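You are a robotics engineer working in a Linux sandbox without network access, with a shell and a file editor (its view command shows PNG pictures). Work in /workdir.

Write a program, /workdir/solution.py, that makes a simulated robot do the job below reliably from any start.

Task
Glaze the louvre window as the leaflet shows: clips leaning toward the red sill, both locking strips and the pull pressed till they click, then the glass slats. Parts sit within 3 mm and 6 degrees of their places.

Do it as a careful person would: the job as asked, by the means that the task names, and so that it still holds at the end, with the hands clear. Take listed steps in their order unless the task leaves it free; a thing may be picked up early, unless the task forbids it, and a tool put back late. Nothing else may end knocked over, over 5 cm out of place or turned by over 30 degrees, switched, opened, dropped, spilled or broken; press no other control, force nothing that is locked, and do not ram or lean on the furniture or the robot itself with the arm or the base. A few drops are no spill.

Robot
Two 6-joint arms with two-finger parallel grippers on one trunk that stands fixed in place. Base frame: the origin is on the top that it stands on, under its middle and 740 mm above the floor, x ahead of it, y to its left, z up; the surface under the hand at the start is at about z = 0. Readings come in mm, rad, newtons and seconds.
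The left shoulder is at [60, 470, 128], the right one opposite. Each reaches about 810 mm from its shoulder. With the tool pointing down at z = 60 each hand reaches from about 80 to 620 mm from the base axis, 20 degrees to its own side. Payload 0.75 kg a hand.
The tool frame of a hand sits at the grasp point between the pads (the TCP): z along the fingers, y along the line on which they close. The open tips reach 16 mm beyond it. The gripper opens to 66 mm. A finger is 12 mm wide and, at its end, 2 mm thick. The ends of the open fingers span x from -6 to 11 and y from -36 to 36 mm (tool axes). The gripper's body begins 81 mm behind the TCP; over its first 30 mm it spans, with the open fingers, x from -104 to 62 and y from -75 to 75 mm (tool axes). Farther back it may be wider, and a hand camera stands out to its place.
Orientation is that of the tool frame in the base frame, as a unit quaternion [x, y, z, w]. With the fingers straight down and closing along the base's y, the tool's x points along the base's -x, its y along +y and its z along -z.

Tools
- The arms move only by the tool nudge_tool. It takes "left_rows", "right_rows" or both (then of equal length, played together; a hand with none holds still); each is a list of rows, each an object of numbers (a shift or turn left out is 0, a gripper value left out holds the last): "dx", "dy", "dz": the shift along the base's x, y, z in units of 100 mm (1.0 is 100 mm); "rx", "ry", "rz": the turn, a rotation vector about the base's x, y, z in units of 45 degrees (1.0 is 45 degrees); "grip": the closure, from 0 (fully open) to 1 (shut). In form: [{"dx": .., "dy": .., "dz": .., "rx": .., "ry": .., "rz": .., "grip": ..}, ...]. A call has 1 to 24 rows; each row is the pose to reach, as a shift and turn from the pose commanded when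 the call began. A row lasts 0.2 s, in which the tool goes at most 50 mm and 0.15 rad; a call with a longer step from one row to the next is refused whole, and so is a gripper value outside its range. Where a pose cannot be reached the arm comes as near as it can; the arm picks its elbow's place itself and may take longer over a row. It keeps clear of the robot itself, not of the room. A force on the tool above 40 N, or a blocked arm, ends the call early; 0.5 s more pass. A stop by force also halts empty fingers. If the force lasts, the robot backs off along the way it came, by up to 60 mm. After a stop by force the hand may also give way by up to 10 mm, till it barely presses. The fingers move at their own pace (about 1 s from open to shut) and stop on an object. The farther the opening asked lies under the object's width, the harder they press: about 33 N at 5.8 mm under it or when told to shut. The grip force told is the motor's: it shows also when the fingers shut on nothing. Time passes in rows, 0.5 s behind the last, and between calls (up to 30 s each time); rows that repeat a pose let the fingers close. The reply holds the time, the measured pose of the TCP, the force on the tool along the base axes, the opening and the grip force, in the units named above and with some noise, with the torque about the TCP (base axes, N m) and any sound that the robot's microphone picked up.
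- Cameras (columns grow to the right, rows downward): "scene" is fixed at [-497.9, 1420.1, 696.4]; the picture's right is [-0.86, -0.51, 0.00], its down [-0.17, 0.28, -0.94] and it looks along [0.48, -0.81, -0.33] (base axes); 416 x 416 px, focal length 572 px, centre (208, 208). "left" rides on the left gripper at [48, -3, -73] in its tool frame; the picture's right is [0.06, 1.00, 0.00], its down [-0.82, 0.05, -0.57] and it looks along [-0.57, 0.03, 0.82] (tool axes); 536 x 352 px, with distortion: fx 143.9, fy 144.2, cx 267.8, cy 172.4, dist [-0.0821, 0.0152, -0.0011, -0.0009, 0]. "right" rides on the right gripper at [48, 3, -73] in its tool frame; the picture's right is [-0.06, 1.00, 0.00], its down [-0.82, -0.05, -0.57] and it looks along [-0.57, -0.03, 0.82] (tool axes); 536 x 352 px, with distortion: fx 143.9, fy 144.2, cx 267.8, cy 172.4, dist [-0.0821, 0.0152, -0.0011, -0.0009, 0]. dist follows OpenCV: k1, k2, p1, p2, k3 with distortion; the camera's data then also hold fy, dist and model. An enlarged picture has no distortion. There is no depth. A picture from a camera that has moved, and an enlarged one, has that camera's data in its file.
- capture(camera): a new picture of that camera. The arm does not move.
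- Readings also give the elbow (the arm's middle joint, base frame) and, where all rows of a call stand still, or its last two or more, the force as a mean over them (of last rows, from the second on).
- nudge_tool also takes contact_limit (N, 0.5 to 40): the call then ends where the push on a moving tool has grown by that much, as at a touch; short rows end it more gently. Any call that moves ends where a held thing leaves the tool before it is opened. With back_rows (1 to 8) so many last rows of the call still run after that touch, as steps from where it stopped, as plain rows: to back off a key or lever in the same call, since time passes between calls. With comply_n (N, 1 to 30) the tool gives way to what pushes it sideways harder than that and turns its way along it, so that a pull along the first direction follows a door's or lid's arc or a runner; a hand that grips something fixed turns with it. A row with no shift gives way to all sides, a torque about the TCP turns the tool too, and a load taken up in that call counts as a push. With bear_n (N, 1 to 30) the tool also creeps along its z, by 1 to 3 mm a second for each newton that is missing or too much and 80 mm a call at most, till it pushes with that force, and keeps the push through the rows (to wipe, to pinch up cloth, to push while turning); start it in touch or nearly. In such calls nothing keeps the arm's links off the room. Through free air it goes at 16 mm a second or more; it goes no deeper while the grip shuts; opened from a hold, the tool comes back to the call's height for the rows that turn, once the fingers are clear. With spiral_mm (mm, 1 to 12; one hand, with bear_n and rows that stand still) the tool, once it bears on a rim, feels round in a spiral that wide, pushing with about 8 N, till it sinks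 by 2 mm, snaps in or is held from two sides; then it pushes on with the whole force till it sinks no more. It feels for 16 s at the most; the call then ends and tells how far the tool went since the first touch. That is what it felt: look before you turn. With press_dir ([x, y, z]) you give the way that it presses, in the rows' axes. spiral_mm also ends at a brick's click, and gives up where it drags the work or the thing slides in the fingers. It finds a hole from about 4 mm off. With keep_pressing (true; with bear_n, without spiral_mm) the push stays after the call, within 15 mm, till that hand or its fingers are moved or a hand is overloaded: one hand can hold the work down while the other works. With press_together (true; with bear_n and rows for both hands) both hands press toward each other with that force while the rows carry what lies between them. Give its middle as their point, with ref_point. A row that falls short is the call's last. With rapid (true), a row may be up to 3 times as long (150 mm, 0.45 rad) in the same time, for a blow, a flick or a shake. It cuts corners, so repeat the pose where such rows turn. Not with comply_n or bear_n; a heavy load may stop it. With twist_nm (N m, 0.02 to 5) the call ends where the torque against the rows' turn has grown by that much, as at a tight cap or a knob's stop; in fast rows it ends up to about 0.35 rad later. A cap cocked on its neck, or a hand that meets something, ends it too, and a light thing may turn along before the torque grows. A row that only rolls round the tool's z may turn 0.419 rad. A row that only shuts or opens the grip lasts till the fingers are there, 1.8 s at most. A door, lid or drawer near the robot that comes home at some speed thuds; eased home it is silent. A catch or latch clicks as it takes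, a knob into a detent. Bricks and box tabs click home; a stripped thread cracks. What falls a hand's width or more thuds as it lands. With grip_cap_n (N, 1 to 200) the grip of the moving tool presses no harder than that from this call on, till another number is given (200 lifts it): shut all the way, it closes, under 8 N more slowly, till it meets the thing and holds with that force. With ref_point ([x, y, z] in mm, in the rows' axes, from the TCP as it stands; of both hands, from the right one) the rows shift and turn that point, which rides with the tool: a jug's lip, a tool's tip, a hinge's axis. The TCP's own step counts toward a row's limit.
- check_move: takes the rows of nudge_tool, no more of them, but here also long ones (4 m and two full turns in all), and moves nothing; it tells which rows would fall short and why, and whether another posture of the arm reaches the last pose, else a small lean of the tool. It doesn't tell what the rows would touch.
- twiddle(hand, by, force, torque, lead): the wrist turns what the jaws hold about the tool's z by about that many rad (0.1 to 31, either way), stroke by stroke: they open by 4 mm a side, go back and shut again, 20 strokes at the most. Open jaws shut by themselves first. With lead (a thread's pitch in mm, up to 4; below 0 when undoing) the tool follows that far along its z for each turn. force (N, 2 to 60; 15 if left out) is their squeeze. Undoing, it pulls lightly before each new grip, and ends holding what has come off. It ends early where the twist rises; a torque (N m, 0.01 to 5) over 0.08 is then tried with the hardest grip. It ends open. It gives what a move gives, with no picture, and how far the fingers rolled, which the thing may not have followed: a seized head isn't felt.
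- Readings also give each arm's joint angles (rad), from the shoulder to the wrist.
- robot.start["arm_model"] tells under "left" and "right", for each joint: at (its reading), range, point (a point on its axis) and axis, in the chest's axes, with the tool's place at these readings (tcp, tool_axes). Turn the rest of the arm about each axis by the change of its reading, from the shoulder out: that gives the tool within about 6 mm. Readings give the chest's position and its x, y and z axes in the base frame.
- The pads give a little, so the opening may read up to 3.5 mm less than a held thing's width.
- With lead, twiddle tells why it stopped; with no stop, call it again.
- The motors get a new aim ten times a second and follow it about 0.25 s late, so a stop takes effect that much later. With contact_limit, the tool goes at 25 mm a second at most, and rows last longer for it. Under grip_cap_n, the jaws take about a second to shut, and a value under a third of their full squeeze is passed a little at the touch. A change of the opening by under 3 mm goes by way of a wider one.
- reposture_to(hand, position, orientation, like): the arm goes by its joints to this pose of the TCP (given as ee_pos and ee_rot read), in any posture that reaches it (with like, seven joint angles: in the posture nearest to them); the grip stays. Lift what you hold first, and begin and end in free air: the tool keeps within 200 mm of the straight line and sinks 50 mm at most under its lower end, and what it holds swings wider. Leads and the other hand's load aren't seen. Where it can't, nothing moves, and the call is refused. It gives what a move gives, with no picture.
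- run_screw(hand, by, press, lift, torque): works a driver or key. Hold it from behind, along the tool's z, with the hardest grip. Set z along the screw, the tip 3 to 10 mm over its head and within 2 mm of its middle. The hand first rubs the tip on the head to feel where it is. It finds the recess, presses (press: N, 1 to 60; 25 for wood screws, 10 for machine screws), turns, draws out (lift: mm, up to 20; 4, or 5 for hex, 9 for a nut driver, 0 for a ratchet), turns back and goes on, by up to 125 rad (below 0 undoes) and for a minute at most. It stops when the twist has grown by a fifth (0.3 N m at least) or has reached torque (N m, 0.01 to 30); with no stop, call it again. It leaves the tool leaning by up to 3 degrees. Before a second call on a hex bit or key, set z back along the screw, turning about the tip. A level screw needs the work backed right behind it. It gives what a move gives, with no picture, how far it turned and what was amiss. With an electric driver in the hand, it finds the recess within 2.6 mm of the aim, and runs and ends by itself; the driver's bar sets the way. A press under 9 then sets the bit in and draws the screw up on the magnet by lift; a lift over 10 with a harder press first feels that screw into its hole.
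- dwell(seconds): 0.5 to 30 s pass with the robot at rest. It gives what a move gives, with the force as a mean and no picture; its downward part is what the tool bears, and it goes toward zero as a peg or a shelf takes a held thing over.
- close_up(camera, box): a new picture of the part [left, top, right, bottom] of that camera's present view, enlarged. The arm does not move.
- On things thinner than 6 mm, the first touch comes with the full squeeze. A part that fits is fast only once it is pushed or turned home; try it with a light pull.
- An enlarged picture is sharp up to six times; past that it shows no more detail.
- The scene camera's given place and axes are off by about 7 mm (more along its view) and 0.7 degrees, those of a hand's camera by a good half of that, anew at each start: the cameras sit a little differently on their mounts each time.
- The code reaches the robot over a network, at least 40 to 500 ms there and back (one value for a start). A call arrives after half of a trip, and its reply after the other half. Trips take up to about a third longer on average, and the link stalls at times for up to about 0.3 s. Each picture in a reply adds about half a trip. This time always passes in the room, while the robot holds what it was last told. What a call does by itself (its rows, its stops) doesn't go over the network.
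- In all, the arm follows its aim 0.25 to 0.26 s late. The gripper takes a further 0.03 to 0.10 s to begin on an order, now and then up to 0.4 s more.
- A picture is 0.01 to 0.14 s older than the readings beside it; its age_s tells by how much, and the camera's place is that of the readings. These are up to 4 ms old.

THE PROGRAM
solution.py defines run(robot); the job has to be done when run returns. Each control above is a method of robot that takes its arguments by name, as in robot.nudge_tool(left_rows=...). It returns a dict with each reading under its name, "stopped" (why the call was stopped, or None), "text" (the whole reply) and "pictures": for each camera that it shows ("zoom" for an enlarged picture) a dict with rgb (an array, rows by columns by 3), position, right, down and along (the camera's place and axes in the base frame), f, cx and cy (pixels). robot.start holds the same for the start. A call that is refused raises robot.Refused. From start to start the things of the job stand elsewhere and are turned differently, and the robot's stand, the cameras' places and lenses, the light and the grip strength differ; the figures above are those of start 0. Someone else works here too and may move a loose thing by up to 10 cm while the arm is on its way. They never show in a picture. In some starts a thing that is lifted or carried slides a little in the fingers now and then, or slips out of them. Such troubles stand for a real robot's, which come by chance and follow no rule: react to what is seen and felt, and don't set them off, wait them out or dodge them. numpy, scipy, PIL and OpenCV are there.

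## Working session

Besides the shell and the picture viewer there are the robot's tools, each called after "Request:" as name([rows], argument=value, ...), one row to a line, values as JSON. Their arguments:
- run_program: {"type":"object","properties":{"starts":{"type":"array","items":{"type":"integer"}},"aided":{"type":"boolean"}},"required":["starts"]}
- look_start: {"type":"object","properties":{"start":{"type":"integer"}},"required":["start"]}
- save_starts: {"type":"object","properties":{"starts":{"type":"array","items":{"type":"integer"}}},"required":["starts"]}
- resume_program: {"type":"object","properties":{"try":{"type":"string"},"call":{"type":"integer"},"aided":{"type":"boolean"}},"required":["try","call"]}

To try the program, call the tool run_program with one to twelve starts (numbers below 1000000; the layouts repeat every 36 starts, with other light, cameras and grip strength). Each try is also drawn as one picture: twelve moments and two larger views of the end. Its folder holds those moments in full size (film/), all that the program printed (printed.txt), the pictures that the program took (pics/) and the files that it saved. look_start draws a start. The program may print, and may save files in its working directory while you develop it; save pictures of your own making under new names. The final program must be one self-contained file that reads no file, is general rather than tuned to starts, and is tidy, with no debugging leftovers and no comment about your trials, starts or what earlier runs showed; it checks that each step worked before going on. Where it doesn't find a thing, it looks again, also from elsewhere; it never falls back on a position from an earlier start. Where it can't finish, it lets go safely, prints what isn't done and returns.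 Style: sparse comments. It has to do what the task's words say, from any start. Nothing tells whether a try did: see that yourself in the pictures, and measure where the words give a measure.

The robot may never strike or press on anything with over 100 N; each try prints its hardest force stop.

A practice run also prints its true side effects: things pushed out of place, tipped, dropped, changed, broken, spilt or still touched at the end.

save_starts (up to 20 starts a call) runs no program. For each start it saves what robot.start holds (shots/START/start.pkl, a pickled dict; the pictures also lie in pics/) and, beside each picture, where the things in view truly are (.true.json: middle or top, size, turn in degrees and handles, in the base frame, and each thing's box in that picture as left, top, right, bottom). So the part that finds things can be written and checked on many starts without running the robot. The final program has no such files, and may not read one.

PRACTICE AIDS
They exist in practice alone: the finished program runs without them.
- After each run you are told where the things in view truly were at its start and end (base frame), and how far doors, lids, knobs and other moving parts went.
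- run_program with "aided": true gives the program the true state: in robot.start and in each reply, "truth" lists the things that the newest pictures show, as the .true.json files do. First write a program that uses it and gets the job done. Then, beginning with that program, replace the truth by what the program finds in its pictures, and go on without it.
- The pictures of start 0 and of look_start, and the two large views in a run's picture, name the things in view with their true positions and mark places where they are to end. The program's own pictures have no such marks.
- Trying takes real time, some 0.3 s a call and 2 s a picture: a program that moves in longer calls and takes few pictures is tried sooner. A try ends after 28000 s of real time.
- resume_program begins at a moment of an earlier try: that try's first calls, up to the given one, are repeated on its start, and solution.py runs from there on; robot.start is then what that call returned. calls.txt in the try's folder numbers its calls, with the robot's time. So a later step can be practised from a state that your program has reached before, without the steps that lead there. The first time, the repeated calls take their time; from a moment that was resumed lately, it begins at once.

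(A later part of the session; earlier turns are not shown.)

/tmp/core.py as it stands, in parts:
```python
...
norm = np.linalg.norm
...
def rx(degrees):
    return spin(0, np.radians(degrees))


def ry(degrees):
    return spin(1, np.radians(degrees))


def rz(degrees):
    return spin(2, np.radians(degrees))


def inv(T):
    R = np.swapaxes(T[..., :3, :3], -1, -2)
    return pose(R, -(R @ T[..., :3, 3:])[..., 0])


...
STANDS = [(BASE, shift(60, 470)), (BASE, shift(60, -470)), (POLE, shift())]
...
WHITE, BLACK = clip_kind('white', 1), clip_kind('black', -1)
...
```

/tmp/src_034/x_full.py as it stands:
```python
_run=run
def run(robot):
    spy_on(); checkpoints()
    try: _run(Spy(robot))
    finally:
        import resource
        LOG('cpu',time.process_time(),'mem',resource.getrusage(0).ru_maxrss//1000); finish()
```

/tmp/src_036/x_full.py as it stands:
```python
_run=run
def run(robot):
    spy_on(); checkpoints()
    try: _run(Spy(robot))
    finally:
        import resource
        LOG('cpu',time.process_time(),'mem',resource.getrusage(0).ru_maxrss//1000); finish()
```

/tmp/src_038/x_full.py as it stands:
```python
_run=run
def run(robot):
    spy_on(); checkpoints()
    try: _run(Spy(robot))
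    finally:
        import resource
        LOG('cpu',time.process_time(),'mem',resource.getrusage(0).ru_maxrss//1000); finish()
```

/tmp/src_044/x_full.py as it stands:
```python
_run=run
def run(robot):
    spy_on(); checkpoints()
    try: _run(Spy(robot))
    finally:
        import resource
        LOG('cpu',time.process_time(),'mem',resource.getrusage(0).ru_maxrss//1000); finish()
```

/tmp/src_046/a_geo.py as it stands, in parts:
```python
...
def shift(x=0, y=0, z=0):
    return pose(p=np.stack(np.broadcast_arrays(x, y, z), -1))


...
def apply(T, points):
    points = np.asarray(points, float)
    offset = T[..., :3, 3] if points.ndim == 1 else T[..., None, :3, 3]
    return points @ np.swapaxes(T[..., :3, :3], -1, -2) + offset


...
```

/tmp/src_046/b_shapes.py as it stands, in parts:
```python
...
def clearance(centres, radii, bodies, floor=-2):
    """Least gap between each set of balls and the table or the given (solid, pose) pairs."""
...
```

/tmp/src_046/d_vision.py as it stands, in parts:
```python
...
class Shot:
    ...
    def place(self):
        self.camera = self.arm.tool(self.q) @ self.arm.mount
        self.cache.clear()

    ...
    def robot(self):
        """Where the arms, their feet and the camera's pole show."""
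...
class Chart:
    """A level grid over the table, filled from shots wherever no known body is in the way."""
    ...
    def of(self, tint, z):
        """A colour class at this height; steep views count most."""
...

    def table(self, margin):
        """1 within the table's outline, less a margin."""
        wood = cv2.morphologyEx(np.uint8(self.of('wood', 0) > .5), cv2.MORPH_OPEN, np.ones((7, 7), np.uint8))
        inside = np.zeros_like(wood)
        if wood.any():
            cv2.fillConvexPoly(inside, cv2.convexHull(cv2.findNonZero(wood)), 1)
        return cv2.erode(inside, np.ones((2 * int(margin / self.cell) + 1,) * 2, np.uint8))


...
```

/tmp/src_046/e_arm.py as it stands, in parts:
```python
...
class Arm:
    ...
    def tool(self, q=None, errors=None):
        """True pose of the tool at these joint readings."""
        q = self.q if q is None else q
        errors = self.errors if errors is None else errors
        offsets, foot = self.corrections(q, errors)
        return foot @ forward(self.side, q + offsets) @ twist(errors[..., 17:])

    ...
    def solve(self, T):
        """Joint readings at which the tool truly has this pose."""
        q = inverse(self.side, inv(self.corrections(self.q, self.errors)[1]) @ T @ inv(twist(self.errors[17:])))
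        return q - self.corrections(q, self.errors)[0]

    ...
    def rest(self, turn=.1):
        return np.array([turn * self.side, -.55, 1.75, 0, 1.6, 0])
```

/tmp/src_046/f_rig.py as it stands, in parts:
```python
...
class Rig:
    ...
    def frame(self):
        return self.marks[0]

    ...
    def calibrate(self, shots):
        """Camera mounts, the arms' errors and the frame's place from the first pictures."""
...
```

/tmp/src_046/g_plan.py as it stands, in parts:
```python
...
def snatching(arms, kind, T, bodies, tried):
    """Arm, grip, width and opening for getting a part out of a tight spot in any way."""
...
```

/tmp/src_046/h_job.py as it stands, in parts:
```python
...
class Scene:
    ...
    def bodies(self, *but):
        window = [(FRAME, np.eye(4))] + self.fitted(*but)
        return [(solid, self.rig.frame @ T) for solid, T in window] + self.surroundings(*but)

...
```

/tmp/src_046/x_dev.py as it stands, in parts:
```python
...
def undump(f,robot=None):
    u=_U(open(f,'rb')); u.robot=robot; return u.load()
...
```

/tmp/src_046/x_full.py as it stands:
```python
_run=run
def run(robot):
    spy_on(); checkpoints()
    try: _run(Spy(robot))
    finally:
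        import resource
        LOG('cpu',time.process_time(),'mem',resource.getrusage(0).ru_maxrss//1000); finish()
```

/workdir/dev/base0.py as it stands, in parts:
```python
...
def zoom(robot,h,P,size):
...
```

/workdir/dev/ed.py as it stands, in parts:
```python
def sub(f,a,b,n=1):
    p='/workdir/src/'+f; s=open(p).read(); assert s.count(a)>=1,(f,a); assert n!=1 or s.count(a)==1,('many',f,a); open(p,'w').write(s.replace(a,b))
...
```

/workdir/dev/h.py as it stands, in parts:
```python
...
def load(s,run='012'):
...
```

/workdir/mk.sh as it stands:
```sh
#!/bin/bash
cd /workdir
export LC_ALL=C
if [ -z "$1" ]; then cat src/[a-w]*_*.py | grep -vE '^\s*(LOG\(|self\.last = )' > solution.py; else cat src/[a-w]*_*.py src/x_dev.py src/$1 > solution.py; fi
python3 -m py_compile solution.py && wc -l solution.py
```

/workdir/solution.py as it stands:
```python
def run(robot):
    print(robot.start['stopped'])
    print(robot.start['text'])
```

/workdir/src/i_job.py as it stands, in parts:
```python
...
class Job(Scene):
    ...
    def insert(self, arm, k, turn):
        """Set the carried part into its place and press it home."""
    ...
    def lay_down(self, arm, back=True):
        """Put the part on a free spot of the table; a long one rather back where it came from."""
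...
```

```bash
cd /workdir && cp /tmp/clean_047.py solution.py && ls -d runs/03[4-9]_* runs/04[0-6]_* | wc -l; for r in runs/03[468]_* runs/04[46]_*; do awk -v r=$r '/snatch|   plan /{s=$0} /^> /{c=$0} /   width /{w=$0} /^!!.*left the tool/{print r, "|", c, "|", substr(s,1,60), "|", w}' $r/log.txt; done; echo; echo snatches: $(cat runs/03[468]_*/log.txt runs/04[46]_*/log.txt | grep -c '   snatch'); echo plans: $(cat runs/03[468]_*/log.txt runs/04[46]_*/log.txt | grep -c '   plan ');  cat dev/h.py
```

```text
58
runs/036_start170 | > watch #521 t1036 cpu92 right ('slat', [401.0, 234.0, 155.0]) |    plan 0.0 left [ 0.  0. 27.] [-0.  0. -1.] 5 18 |    width 4.5 of 5.0
runs/036_start187 | > hand_over #523 t1058 cpu104 left |    plan 6.3 left [-0. -8.  4.] [0.   0.34 0.94] 21 34 |    width 20.2 of 21.0
runs/038_start208 | > insert #354 t704 cpu58 right 6 |    plan 2.3 right [ 0. 35.  8.] [-0.   -0.17 -0.98] 21 34 |    width 20.0 of 21.0

snatches: 50
plans: 639
import sys,glob,pickle,time,json
src=''.join(open(f).read() for f in sorted(glob.glob('/workdir/src/[a-w]*_*.py'))+['/workdir/src/x_dev.py'])
open('/tmp/core.py','w').write(src); sys.path.insert(0,'/tmp')
from core import *
import core
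np.set_printoptions(precision=2,suppress=True,linewidth=190)
S12=[0,1,5,6,8,15,18,19,21,27,29,34]
def things(s):
    T={}
    for c in ['scene','left','right']:
        for t in json.load(open(f'/workdir/shots/{s}/pics/000_{c}.true.json'))['things']: T[(t['name'],tuple(t['centre']))]=t
    return list(T.values())
def load(s,run='012'):
    log,st,sp=pickle.load(open(f'/workdir/runs/{run}_start{s}/log.pkl','rb'))
    class Rb: start=dict(st,pictures=sp)
    rig=Rig(Rb); shots=[]
    for n,r,aim,p in log:
        rig.reading=r
        for a in rig.arms: a.update()
        shots.append(rig.shot(rig.arms[n=='right'],p))
    return rig,shots
def draw(shot,bodies,sc=1,col=(0,0,255),occ=()):
    im=cv2.resize(np.uint8(shot.rgb)[...,::-1],None,fx=sc,fy=sc,interpolation=cv2.INTER_CUBIC)
    for solid,T in bodies:
        if not hasattr(solid,'at'): solid=Solid(solid.pieces,4)
        _,uv,_=edge_samples(solid,T,shot,shot.camera,list(occ),False)
        for u in uv: cv2.circle(im,tuple(np.int32(((u+.5)*sc-.5)*8).tolist()),6,col,-1,cv2.LINE_AA,3)
    return im
def sheet(ims,cols,f='/workdir/v/a.png',sc=1):
    H=max(i.shape[0] for i in ims);W=max(i.shape[1] for i in ims)
    M=np.zeros((H*((len(ims)+cols-1)//cols),W*cols,3),np.uint8)
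    for k,i in enumerate(ims): M[k//cols*H:k//cols*H+i.shape[0],k%cols*W:k%cols*W+i.shape[1]]=i if i.ndim==3 else i[...,None]
    cv2.imwrite(f,cv2.resize(M,None,fx=sc,fy=sc,interpolation=cv2.INTER_AREA))
def yaw(T): return np.degrees(np.arctan2(T[1,0],T[0,0]))
class Fake(Shot):
    def __init__(s,v):
        rgb,f,centre,camera,name,q,mount,table=v
        class A: pass
        s.arm=A(); s.arm.mount=mount; s.arm.table=table; s.arm.name=name
        s.rgb,s.f,s.centre,s.camera,s.q,s.width=rgb,f,centre,camera,q,66
        s.size=np.array(rgb.shape[1::-1]); s.cache={}
    def other_hand(s): return hand_solid(66),shift(z=-3000)
def meas(s):
    out,frame=pickle.load(open(f'/workdir/runs/013_start{s}/log.pkl','rb'))
    return {k:[Fake(v) for v in vs] for k,vs in out.items()},frame
import os
for f in glob.glob('/workdir/v/[ab].png'): os.remove(f)
```

```bash
cd /workdir && cat > dev/t1.py <<'E'
from h import *
import glob
for f in sorted(glob.glob('/workdir/runs/04[46]_*/k0.pkl')):
    job,n=undump(f)
    s=job.spots
    print(f.split('/')[3],len(s),s.min(0)-126,s.max(0)+126, job.rig.frame[:2,3].round())
E
python3 dev/t1.py
```

```text
044_start191 20203 [ -48. -826.] [900. 602.] [395. -84.]
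044_start192 19819 [ -42. -592.] [900. 782.] [350.  87.]
044_start195 20071 [ -54. -592.] [900. 782.] [281. 128.]
044_start198 16299 [-186. -550.] [744. 782.] [258. 137.]
044_start199 18666 [ -42. -550.] [900. 782.] [323. 174.]
044_start200 19739 [ -42. -598.] [900. 782.] [405.  93.]
044_start206 19669 [ -42. -598.] [900. 782.] [378. 106.]
044_start207 19490 [ -42. -592.] [900. 782.] [359.  90.]
044_start221 16601 [-186. -544.] [750. 782.] [371. 152.]
044_start223 21604 [ -48. -826.] [900. 782.] [383.   2.]
046_start216 22267 [ -48. -826.] [900. 782.] [397.   5.]
046_start218 20129 [ -54. -592.] [900. 782.] [314.  81.]
046_start219 19659 [ -48. -604.] [900. 782.] [399. 107.]
046_start224 20029 [ -48. -598.] [900. 782.] [342.  98.]
046_start225 19636 [ -48. -598.] [900. 782.] [258.  97.]
046_start229 19824 [ -48. -592.] [900. 782.] [352. 109.]
046_start230 19665 [ -48. -598.] [900. 782.] [401.  74.]
046_start232 20005 [ -42. -598.] [900. 782.] [385.  88.]
046_start233 19722 [ -42. -598.] [900. 782.] [346. 105.]
046_start236 19461 [ -42. -598.] [900. 782.] [406.  94.]
```

```bash
cd /workdir && cat > solution.py <<'E'
def run(robot):
    print(robot.start['text'])
    robot.close_up(camera='right', box=[168, 120, 368, 252])
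    robot.close_up(camera='right', box=[68, 60, 468, 322])
E
```

```text
(no output)
```

Request:
resume_program(try="048_start253", call=145)

```text
start 253: the program ran to its end; ended at 354 s after 2 calls; force stops 0; side effects: louvre white1 is still touched; picture: runs/050_start253/film.png
truly, at the start (base frame, mm): louvre window frame middle [278.0, 143.0, 20.0], turned -89.0 degrees; slat clip middle [60.0, -332.0, 11.0], turned -72.0 degrees; slat clip middle [494.0, -221.0, 11.0], turned 92.0 degrees; slat clip middle [322.0, -196.0, 27.0], turned 108.0 degrees; slat clip middle [547.0, -296.0, 11.0], turned 96.0 degrees; slat clip middle [69.0, -206.0, 11.0], turned 69.0 degrees; slat clip middle [270.0, -409.0, 11.0], turned -73.0 degrees; glass slat middle [205.0, 465.0, 51.0], turned -90.0 degrees; glass slat middle [265.0, 465.0, 51.0], turned -90.0 degrees; glass slat middle [325.0, 465.0, 51.0], turned -90.0 degrees; locking strip middle [305.0, -58.0, 16.0], turned -90.0 degrees; locking strip middle [305.0, -112.0, 16.0], turned -90.0 degrees; brass pull middle [469.0, 16.0, 18.0], turned -87.0 degrees; leaflet middle [626.0, 172.0, 133.0], turned -90.0 degrees
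truly, at the end (base frame, mm): louvre window frame middle [278.0, 143.0, 20.0], turned -89.0 degrees; slat clip middle [59.0, -330.0, 61.0], turned -75.0 degrees; slat clip middle [211.0, 260.0, 52.0], turned -89.0 degrees; slat clip middle [286.0, 261.0, 52.0], turned -89.0 degrees; slat clip middle [547.0, -296.0, 11.0], turned 96.0 degrees; slat clip middle [69.0, -206.0, 11.0], turned 69.0 degrees; slat clip middle [270.0, -409.0, 11.0], turned -73.0 degrees; glass slat middle [205.0, 465.0, 51.0], turned -90.0 degrees; glass slat middle [265.0, 465.0, 51.0], turned -90.0 degrees; glass slat middle [325.0, 465.0, 51.0], turned -90.0 degrees; locking strip middle [305.0, -58.0, 16.0], turned -90.0 degrees; locking strip middle [305.0, -112.0, 16.0], turned -90.0 degrees; brass pull middle [469.0, 16.0, 18.0], turned -87.0 degrees
time_s: 352.5
left_ee_pos: [298.7, 495.1, 338.1]
left_ee_rot: [-0.053, 0.983, 0.009, 0.176]
left_force: [1.1, -0.8, 0.8]
left_torque: [0.02, -0.03, -0.01]
left_gripper_width: 22.1
left_gripper_force: 0.1
left_joint angles: [-0.105, -0.555, 0.0, 1.747, 0.002, 1.599, 0.002]
left_elbow: [-46.9, 458.9, 413.9]
right_ee_pos: [68.9, -317.4, 77.0]
right_ee_rot: [-0.386, 0.886, -0.049, -0.251]
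right_force: [1.0, -1.6, -6.9]
right_torque: [0.19, -0.03, 0.0]
right_gripper_width: 29.5
right_gripper_force: 32.8
right_joint angles: [1.162, -0.229, 0.0, 2.457, 0.271, 1.372, 0.223]
right_elbow: [56.0, -479.0, 434.0]
right joints allow a turn about the tool's z of: [2.793, -3.142]
chest position: [0.2, -0.1, 128.0]
chest axes: [[1.0, 0.0, 0.0], [0.0, 1.0, 0.0], [0.0, 0.0, 1.0]]
```

```bash
cd /workdir && cp /tmp/clean_047.py solution.py && ls runs/050_start253/pics && python3 - <<'E'
import glob,cv2,numpy as np
fs=sorted(glob.glob('runs/050_start253/pics/*zoom.png'))
cv2.imwrite('v/a.png',np.hstack([cv2.resize(cv2.imread(f),None,fx=1.4,fy=1.4) for f in fs[-2:]]))
E
for r in runs/03[468]_* runs/04[46]_*; do awk -v r=$r '/   snatch/{s=$0; f=1} /   width /{if(f){print substr(r,6), "|", s, "|", $0; f=0}}' $r/log.txt; done | cut -c1-170
```

```text
179_zoom.json
179_zoom.png
180_zoom.json
180_zoom.png
034_start146 |    snatch -0.5 right [ -8. -11.  22.] [ 0.04  0.6  -0.8 ] 21.0 33.0 |    width 14.0 of 21.0
034_start147 |    snatch 0.4 right [-9. -2.  8.] [ 0.04  0.53 -0.85] 22.0 34.0 |    width 18.9 of 22.0
034_start148 |    snatch -2.4 right [ 0.  0. 18.] [-0.01  0.71 -0.7 ] 26.0 38.0 |    width 24.4 of 26.0
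034_start158 |    snatch -0.5 right [ -7. -20.  37.] [-0.13  0.23 -0.96] 22.0 34.0 |    width 18.2 of 22.0
034_start160 |    snatch -0.9 right [  6. -15.  28.] [-0.36 -0.08 -0.93] 24.0 36.0 |    width 20.0 of 24.0
034_start160 |    snatch 0.0 right [ -7. -31.  56.] [-0.41  0.22 -0.89] 16.0 28.0 |    width 14.0 of 16.0
034_start164 |    snatch -1.3 right [  7. -22.  40.] [ 0.09 -0.12 -0.99] 20.0 32.0 |    width 14.1 of 20.0
034_start164 |    snatch inf left [-3. -1.  6.] [ 0.11 -0.25  0.96] 12.0 24.0 |    width 19.8 of 21.0
036_start166 |    snatch -2.4 right [ 0.  0. 18.] [ 0.25 -0.07 -0.97] 26.0 38.0 |    width 24.4 of 26.0
036_start167 |    snatch -1.3 right [ -7. -18.  32.] [ 0.15  0.3  -0.94] 20.0 32.0 |    width 18.5 of 20.0
036_start167 |    snatch -0.5 right [ -8. -12.  22.] [-0.02 -0.4  -0.92] 21.0 33.0 |    width 15.4 of 21.0
036_start169 |    snatch 2.1 right [ -7. -25.  47.] [-0.09 -0.11 -0.99] 20.0 32.0 |    width 14.0 of 20.0
036_start170 |    snatch -2.4 right [ 0.  0. 18.] [-0.26 -0.   -0.97] 26.0 38.0 |    width 24.6 of 26.0
036_start187 |    snatch -0.9 right [  7. -16.  33.] [-0.25 -0.19 -0.95] 19.0 31.0 |    width 16.2 of 19.0
036_start187 |    snatch -0.0 left [-0. -7.  4.] [ 0.02 -0.05 -1.  ] 21.0 33.0 |    width 20.0 of 21.0
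036_start187 |    snatch -0.7 left [ -2. -11.   6.] [ 0.03 -0.01 -1.  ] 16.0 28.0 |    width 11.1 of 16.0
036_start187 |    snatch -0.8 left [ -0. -12.   6.] [ 0.06 -0.02 -1.  ] 24.0 36.0 |    width 11.1 of 24.0
036_start187 |    snatch -1.5 left [3. 3. 6.] [ 0.02  0.   -1.  ] 13.0 25.0 |    width 11.1 of 13.0
038_start176 |    snatch 0.2 right [  7. -29.  52.] [ 0.04 -0.01 -1.  ] 26.0 38.0 |    width 14.4 of 26.0
038_start177 |    snatch 0.3 right [  7. -14.  27.] [-0.01 -0.08 -1.  ] 22.0 34.0 |    width 14.0 of 22.0
038_start178 |    snatch 0.7 right [  8. -22.  41.] [-0.11 -0.39 -0.91] 20.0 32.0 |    width 14.0 of 20.0
038_start178 |    snatch 0.2 right [ -7. -32.  58.] [-0.04  0.65 -0.76] 20.0 32.0 |    width 14.0 of 20.0
038_start179 |    snatch -0.2 right [  6. -30.  57.] [ 0.36 -0.21 -0.91] 21.0 33.0 |    width 14.0 of 21.0
038_start179 |    snatch 0.0 right [ -7. -30.  56.] [-0.31  0.33 -0.89] 22.0 34.0 |    width 14.7 of 22.0
038_start181 |    snatch 2.1 right [  7. -10.  18.] [ 0.14 -0.38 -0.92] 32.0 44.0 |    width 24.8 of 32.0
038_start185 |    snatch -0.9 right [ -8. -13.  28.] [ 0.39 -0.24 -0.89] 19.0 31.0 |    width 14.0 of 19.0
038_start185 |    snatch -2.4 right [ 0.  0. 18.] [ 0.18  0.2  -0.96] 26.0 38.0 |    width 24.4 of 26.0
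038_start186 |    snatch -2.4 right [ 0. -0. 18.] [ 0.21 -0.67 -0.71] 26.0 38.0 |    width 24.6 of 26.0
038_start208 |    snatch 1.0 right [  7. -26.  47.] [ 0.   -0.14 -0.99] 20.0 32.0 |    width 18.7 of 20.0
044_start191 |    snatch 0.3 right [ -7. -14.  27.] [-0.14  0.4  -0.9 ] 24.0 36.0 |    width 21.1 of 24.0
044_start192 |    snatch -0.8 right [ -7. -18.  32.] [-0.01  0.   -1.  ] 22.0 34.0 |    width 14.1 of 22.0
044_start192 |    snatch -2.4 right [0. 0. 8.] [ 0.01  0.07 -1.  ] 21.0 33.0 |    width 20.1 of 21.0
044_start195 |    snatch 0.9 right [-0. 42.  4.] [-0.    0.06 -1.  ] 21.0 33.0 |    width 20.2 of 21.0
044_start200 |    snatch -0.1 right [ -0. -11.   6.] [-0.08  0.46 -0.88] 25.0 37.0 |    width 22.8 of 25.0
044_start206 |    snatch -2.4 right [ 0. -0. 18.] [ 0.68 -0.19 -0.71] 26.0 38.0 |    width 24.8 of 26.0
044_start221 |    snatch -1.0 right [ -8. -14.  30.] [ 0.26 -0.23 -0.94] 22.0 34.0 |    width 15.5 of 22.0
044_start221 |    snatch -2.4 right [ 0.  0. 18.] [-0.41 -0.58 -0.71] 26.0 38.0 |    width 24.8 of 26.0
044_start223 |    snatch -0.7 right [  7. -18.  35.] [-0.22 -0.25 -0.94] 19.0 31.0 |    width 15.8 of 19.0
046_start216 |    snatch -0.8 right [  7. -22.  41.] [ 0.05 -0.   -1.  ] 20.0 32.0 |    width 18.2 of 20.0
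046_start218 |    snatch -0.5 right [-8. -9. 21.] [ 0.1   0.55 -0.83] 22.0 34.0 |    width 15.7 of 22.0
046_start219 |    snatch 0.1 right [ -8. -30.  57.] [-0.    0.03 -1.  ] 20.0 32.0 |    width 14.8 of 20.0
046_start225 |    snatch -1.4 right [ -7. -21.  37.] [-0.02 -0.   -1.  ] 22.0 34.0 |    width 14.1 of 22.0
046_start229 |    snatch -0.0 right [  8. -31.  57.] [ 0.13  0.12 -0.98] 24.0 36.0 |    width 16.8 of 24.0
046_start229 |    snatch -0.6 right [ -7. -10.  20.] [-0.13 -0.   -0.99] 23.0 35.0 |    width 14.0 of 23.0
046_start230 |    snatch -0.6 right [ -7. -18.  34.] [-0.11  0.14 -0.98] 22.0 34.0 |    width 14.0 of 22.0
046_start232 |    snatch -1.4 right [  7. -17.  30.] [ 0.01 -0.02 -1.  ] 22.0 34.0 |    width 14.2 of 22.0
046_start236 |    snatch -0.0 right [-1. -6.  8.] [ 0.17  0.3  -0.94] 25.0 37.0 |    width 21.8 of 25.0
```

View /workdir/v/a.png

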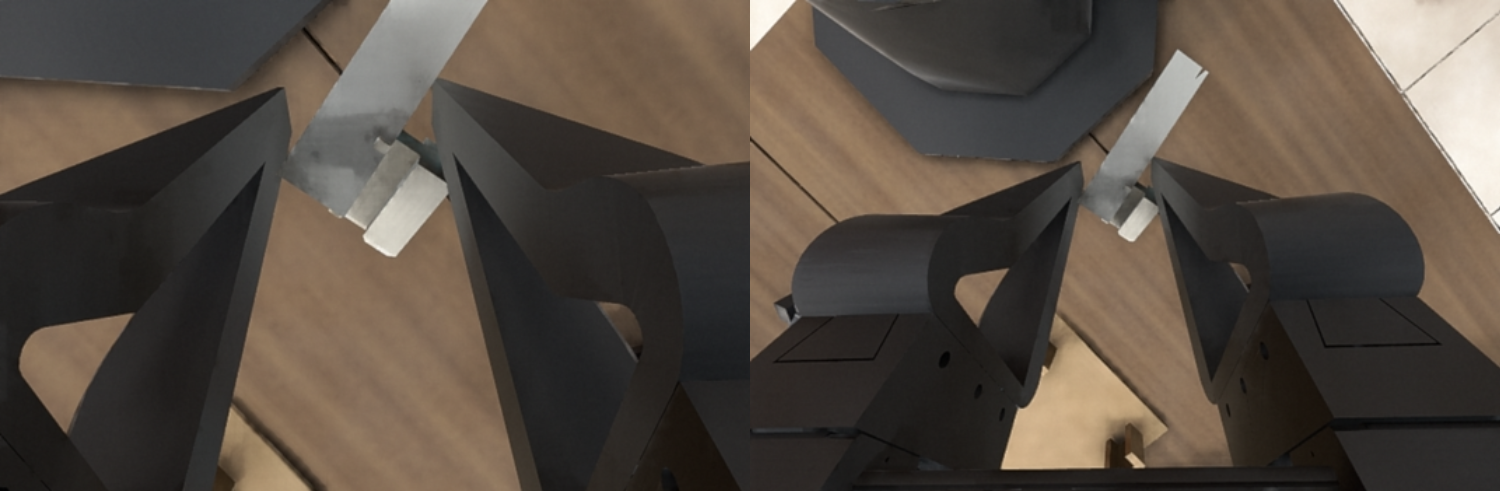

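```bash
cd /workdir && cat dev/ed.py; cat > dev/t2.py <<'E'
from h import *
import sys
class Done(Exception): pass
res=[]
def trial(run,seed,xy,yawdeg):
    job,n=undump(f'/workdir/runs/{run}/k2.pkl')
    if hasattr(core,'cKDTree'): job.rig.safe=core.cKDTree(job.spots)
    arm=job.arms[1]; job.arms[0].q=job.arms[0].rest()
    job.rig.reading['left_gripper_width']=22
    part=[p for p in job.parts if p.kind is WHITE and p.place is None][0]
    flat=[p for p in job.parts if p.kind in(WHITE,) and p.place is None][0].T
    T=rz(yawdeg)@ry(90)@rx(-30); c=apply(T,WHITE.centre); T=shift(xy[0]-c[0],xy[1]-c[1],-apply(T,WHITE.solid.corners)[:,2].min())@T
    if clearance(apply(T,WHITE.solid.corners)[None],0,job.bodies(part)+STANDS,-9)[0]<1: return
    part.T=part.home=T
    try: a,grip,width,opening=snatching(job.arms,WHITE,T,job.bodies(part),[])
    except Trouble as e: print(run,xy,yawdeg,e); return
    a.q=a.solve(shift(z=50)@T@inv(grip)); a.held=(WHITE,grip); job.carried=part; job.rig.reading[a.name+'_gripper_width']=width
    job.park=lambda *x:None
    def follow(path,*x):
        q=np.concatenate([np.linspace(p,r,30) for p,r in zip(path,path[1:])]); P=a.tool(q)[:,:3,3]
        L=norm(np.diff(P,axis=0),axis=1).sum(); trav=abs(np.diff(path,axis=0)).max(1).sum()
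        print(run[4:],xy,yawdeg,'nodes',len(path),'from',P[0].round(),'to',P[-1].round(),'xmin %.0f ymin %.0f zmax %.0f len %.0f trav %.1f'%(P[:,0].min(),P[:,1].min(),P[:,2].max(),L,trav),'t %.1f'%(time.process_time()-t0))
        res.append((P[:,0].min()-P[0,0],P[:,2].max(),L,trav)); raise Done
    a.follow=follow; t0=time.process_time()
    try: job.lay_down(a,back=False)
    except Done: pass
    except Trouble as e: print(run,xy,yawdeg,'!!',e)
core.LOG=lambda *a:None
r=np.random.default_rng(1)
for run in ('038_start181','046_start218','046_start224'):
    for k in range(8):
        a=r.uniform(30,100); d=r.uniform(136,165)
        trial(run,k,(round(60+d*np.cos(np.radians(a))),round(-470+d*np.sin(np.radians(a)))),round(a+r.choice([0,180])+r.uniform(-30,30)))
print(np.mean(res,0),np.min(res,0),np.max(res,0))
E
time python3 dev/t2.py
```

```text
def sub(f,a,b,n=1):
    p='/workdir/src/'+f; s=open(p).read(); assert s.count(a)>=1,(f,a); assert n!=1 or s.count(a)==1,('many',f,a); open(p,'w').write(s.replace(a,b))
def between(f,a,b,new):
    p='/workdir/src/'+f; s=open(p).read(); i=s.index(a); j=s.index(b,i) if b else len(s); open(p,'w').write(s[:i]+new+s[j:])
start181 (127, -321) 93 nodes 2 from [ 124. -301.   69.] to [ -69. -162.   91.] xmin -69 ymin -301 zmax 91 len 251 trav 1.3 t 0.7
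start181 (152, -353) 71 nodes 2 from [ 160. -326.   70.] to [ 449. -434.   92.] xmin 160 ymin -434 zmax 94 len 336 trav 1.6 t 0.4
start181 (139, -340) 74 nodes 2 from [ 146. -312.   70.] to [ -83. -164.   92.] xmin -83 ymin -312 zmax 92 len 292 trav 1.0 t 0.4
start181 (115, -335) 85 nodes 2 from [ 117. -314.   67.] to [ -69. -158.   89.] xmin -69 ymin -314 zmax 89 len 260 trav 0.9 t 0.5
start181 (163, -370) 59 nodes 3 from [ 174. -352.   68.] to [ -61. -158.   90.] xmin -61 ymin -352 zmax 231 len 466 trav 2.3 t 0.5
start181 (157, -356) 77 nodes 3 from [ 162. -333.   69.] to [ -65. -175.   91.] xmin -65 ymin -333 zmax 232 len 440 trav 1.7 t 0.5
start218 (183, -362) 18 nodes 2 from [ 208. -353.   71.] to [ 558. -293.   93.] xmin 208 ymin -353 zmax 120 len 375 trav 1.5 t 0.5
start218 (105, -318) 260 nodes 3 from [ 106. -313.   67.] to [317.  45.  89.] xmin 106 ymin -313 zmax 129 len 465 trav 3.0 t 0.6
start218 (188, -383) 236 nodes 2 from [ 181. -394.   68.] to [ 77. -95.  90.] xmin 77 ymin -394 zmax 90 len 327 trav 1.2 t 0.4
start218 (106, -334) 72 nodes 2 from [ 111. -314.   69.] to [ 514. -294.   91.] xmin 111 ymin -314 zmax 91 len 435 trav 2.3 t 0.4
start218 (125, -326) 225 nodes 2 from [ 128. -323.   68.] to [ 81. -98.  90.] xmin 81 ymin -323 zmax 90 len 235 trav 0.7 t 0.4
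start218 (67, -314) 249 nodes 2 from [  66. -318.   66.] to [ 577. -362.   88.] xmin 66 ymin -362 zmax 88 len 588 trav 1.4 t 0.6
start224 (60, -309) 268 nodes 2 from [  60. -320.   68.] to [ 109. -129.   90.] xmin 56 ymin -320 zmax 90 len 205 trav 1.0 t 0.5
start224 (87, -312) 243 nodes 2 from [  81. -328.   67.] to [  97. -117.   89.] xmin 80 ymin -328 zmax 89 len 213 trav 1.0 t 0.5
start224 (102, -316) 103 nodes 2 from [  95. -289.   68.] to [  68. -124.   90.] xmin 68 ymin -289 zmax 90 len 170 trav 1.2 t 0.6
start224 (174, -373) 36 nodes 3 from [ 183. -364.   67.] to [ 110. -112.   89.] xmin 110 ymin -364 zmax 230 len 421 trav 2.8 t 0.6
start224 (48, -310) 104 nodes 2 from [  43. -295.   68.] to [ 111. -110.   90.] xmin 39 ymin -295 zmax 90 len 208 trav 1.3 t 0.5
start224 (168, -354) 210 nodes 2 from [ 166. -356.   68.] to [104. -85.  90.] xmin 104 ymin -356 zmax 90 len 302 trav 2.4 t 0.6
[-77.2  117.55 332.7    1.6 ] [-234.91   88.08  169.72    0.73] [  0.   232.1  588.43   3.01]
real	0m30.632s
user	0m56.373s
sys	0m0.316s
```

```bash
cd /workdir && grep -n "\.table(\|spots" src/[a-w]*.py; sed -n '/^def find_part/,/^def /p' src/dz_find.py; python3 - <<'E'
import json,numpy as np
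j=json.load(open('/workdir/runs/048_start253/pics/184_zoom.json'))
for u,v in ((170,261),(380,221),(293,347),(258,130)):
    d=np.array(j['along'])+np.array(j['right'])*(u-j['cx'])/j['f']+np.array(j['down'])*(v-j['cy'])/j['f']
    p=np.array(j['position']); print((p-d*p[2]/d[2]).round())
E
```

```text
src/c_kinds.py:19:    settles in its place. A part that clicks has buttons: the spots on which to press it.
src/dz_find.py:45:    allowed = chart.table(20) * ~np.any([chart.within(other.radius * .8, T[:, 3]) for other, T in bodies
src/dz_find.py:55:    allowed = chart.table(12 + kind.solid.radius / 4) * (chart.xy[..., 0] < REACH)
src/h_job.py:29:        self.parts, self.furniture, self.spots, self.carried = [], [], [], None
src/h_job.py:107:        self.spots = chart.xy[chart.table(130) > 0]
src/i_job.py:378:        lying[:, :2, 3] = RNG.choice(self.spots, n) - apply(lying, kind.centre)[:, :2]
def find_part(kind, shots, bodies, near=None):
    """Pose of one more part of this kind, or None."""
    best, tried = (WEAK_FIT, None), []
    for _ in range(4):
        score, rough = spot_part(kind, shots, bodies + tried, near)
        if score < .15:
            break
        T, quality = seek(kind, best_shots(shots, kind.solid, rough, bodies, 3), rough, bodies)
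        LOG('   find', kind.name, '%.2f %.2f' % (score, quality), apply(T, kind.solid.middle).round())
        best = max(best, (quality, T), key=lambda found: found[0])
        if quality > GOOD_FIT:
            break
        tried.append((Solid([box(*zip(kind.solid.low - 8, kind.solid.high + 8))]), rough))
    return best[1]
[-96. -62.   0.]
[-121. -362.    0.]
[-271. -203.    0.]
[  37. -231.    0.]
```

```bash
cd /workdir && grep -l "def table(self, margin)" src/*.py && python3 - <<'E'
import sys; sys.path.insert(0,'dev')
from ed import *
f='d_vision.py'
sub(f,'''    def table(self, margin):
        """1 within the table's outline, less a margin."""''','''    def table(self, margin, beyond=1):
        """1 within the table's outline, less a margin; beyond is 0 if the chart's border counts as an edge too."""''')
sub(f,"return cv2.erode(inside, np.ones((2 * int(margin / self.cell) + 1,) * 2, np.uint8))","return cv2.erode(inside, np.ones((2 * int(margin / self.cell) + 1,) * 2, np.uint8), borderValue=beyond)")
sub('h_job.py',"chart.table(130) > 0","chart.table(130, beyond=0) > 0")
E
cat > dev/t3.py <<'E'
from h import *
for s in (0,1,5,6,18):
    rig,shots=pickle.load(open(f'/tmp/cal{s}.pkl','rb')) if False else load(s)
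    core.LOG=lambda *a:None
    rig.calibrate(shots)
    for shot in shots: shot.place()
    c=Chart(shots,6)
    wood=cv2.morphologyEx(np.uint8(c.of('wood', 0) > .5), cv2.MORPH_OPEN, np.ones((7, 7), np.uint8))
    inside=np.zeros_like(wood); cv2.fillConvexPoly(inside, cv2.convexHull(cv2.findNonZero(wood)), 1)
    old=cv2.erode(inside,np.ones((2*int(20/6)+1,)*2,np.uint8))
    print(s,(old==c.table(20)).all(),[(c.xy[m>0].min(0),c.xy[m>0].max(0)) for m in (c.table(130),c.table(130,0))])
E
time python3 dev/t3.py
```

```text
src/d_vision.py
0 True [(array([  78., -568.]), array([774., 656.])), (array([  78., -568.]), array([648., 530.]))]
1 True [(array([ -60., -424.]), array([636., 656.])), (array([  66., -424.]), array([636., 530.]))]
5 True [(array([ -60., -418.]), array([630., 656.])), (array([  66., -418.]), array([630., 530.]))]
6 True [(array([  84., -418.]), array([774., 656.])), (array([  84., -418.]), array([648., 530.]))]
18 True [(array([ -60., -418.]), array([618., 656.])), (array([  66., -418.]), array([618., 530.]))]
real	0m37.713s
user	0m38.414s
sys	0m0.587s
```

```bash
cd /workdir
rm -rf /tmp/src_051; cp -r src /tmp/src_051; ./mk.sh && cp solution.py /tmp/clean_051.py && diff /tmp/clean_047.py /tmp/clean_051.py; ./mk.sh x_full.py
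```

```text
2234 solution.py
762,763c762,763
<     def table(self, margin):
<         """1 within the table's outline, less a margin."""
---
>     def table(self, margin, beyond=1):
>         """1 within the table's outline, less a margin; beyond is 0 if the chart's border counts as an edge too."""
768c768
<         return cv2.erode(inside, np.ones((2 * int(margin / self.cell) + 1,) * 2, np.uint8))
---
>         return cv2.erode(inside, np.ones((2 * int(margin / self.cell) + 1,) * 2, np.uint8), borderValue=beyond)
1665c1665
<         self.spots = chart.xy[chart.table(130) > 0]
---
>         self.spots = chart.xy[chart.table(130, beyond=0) > 0]
2358 solution.py
```

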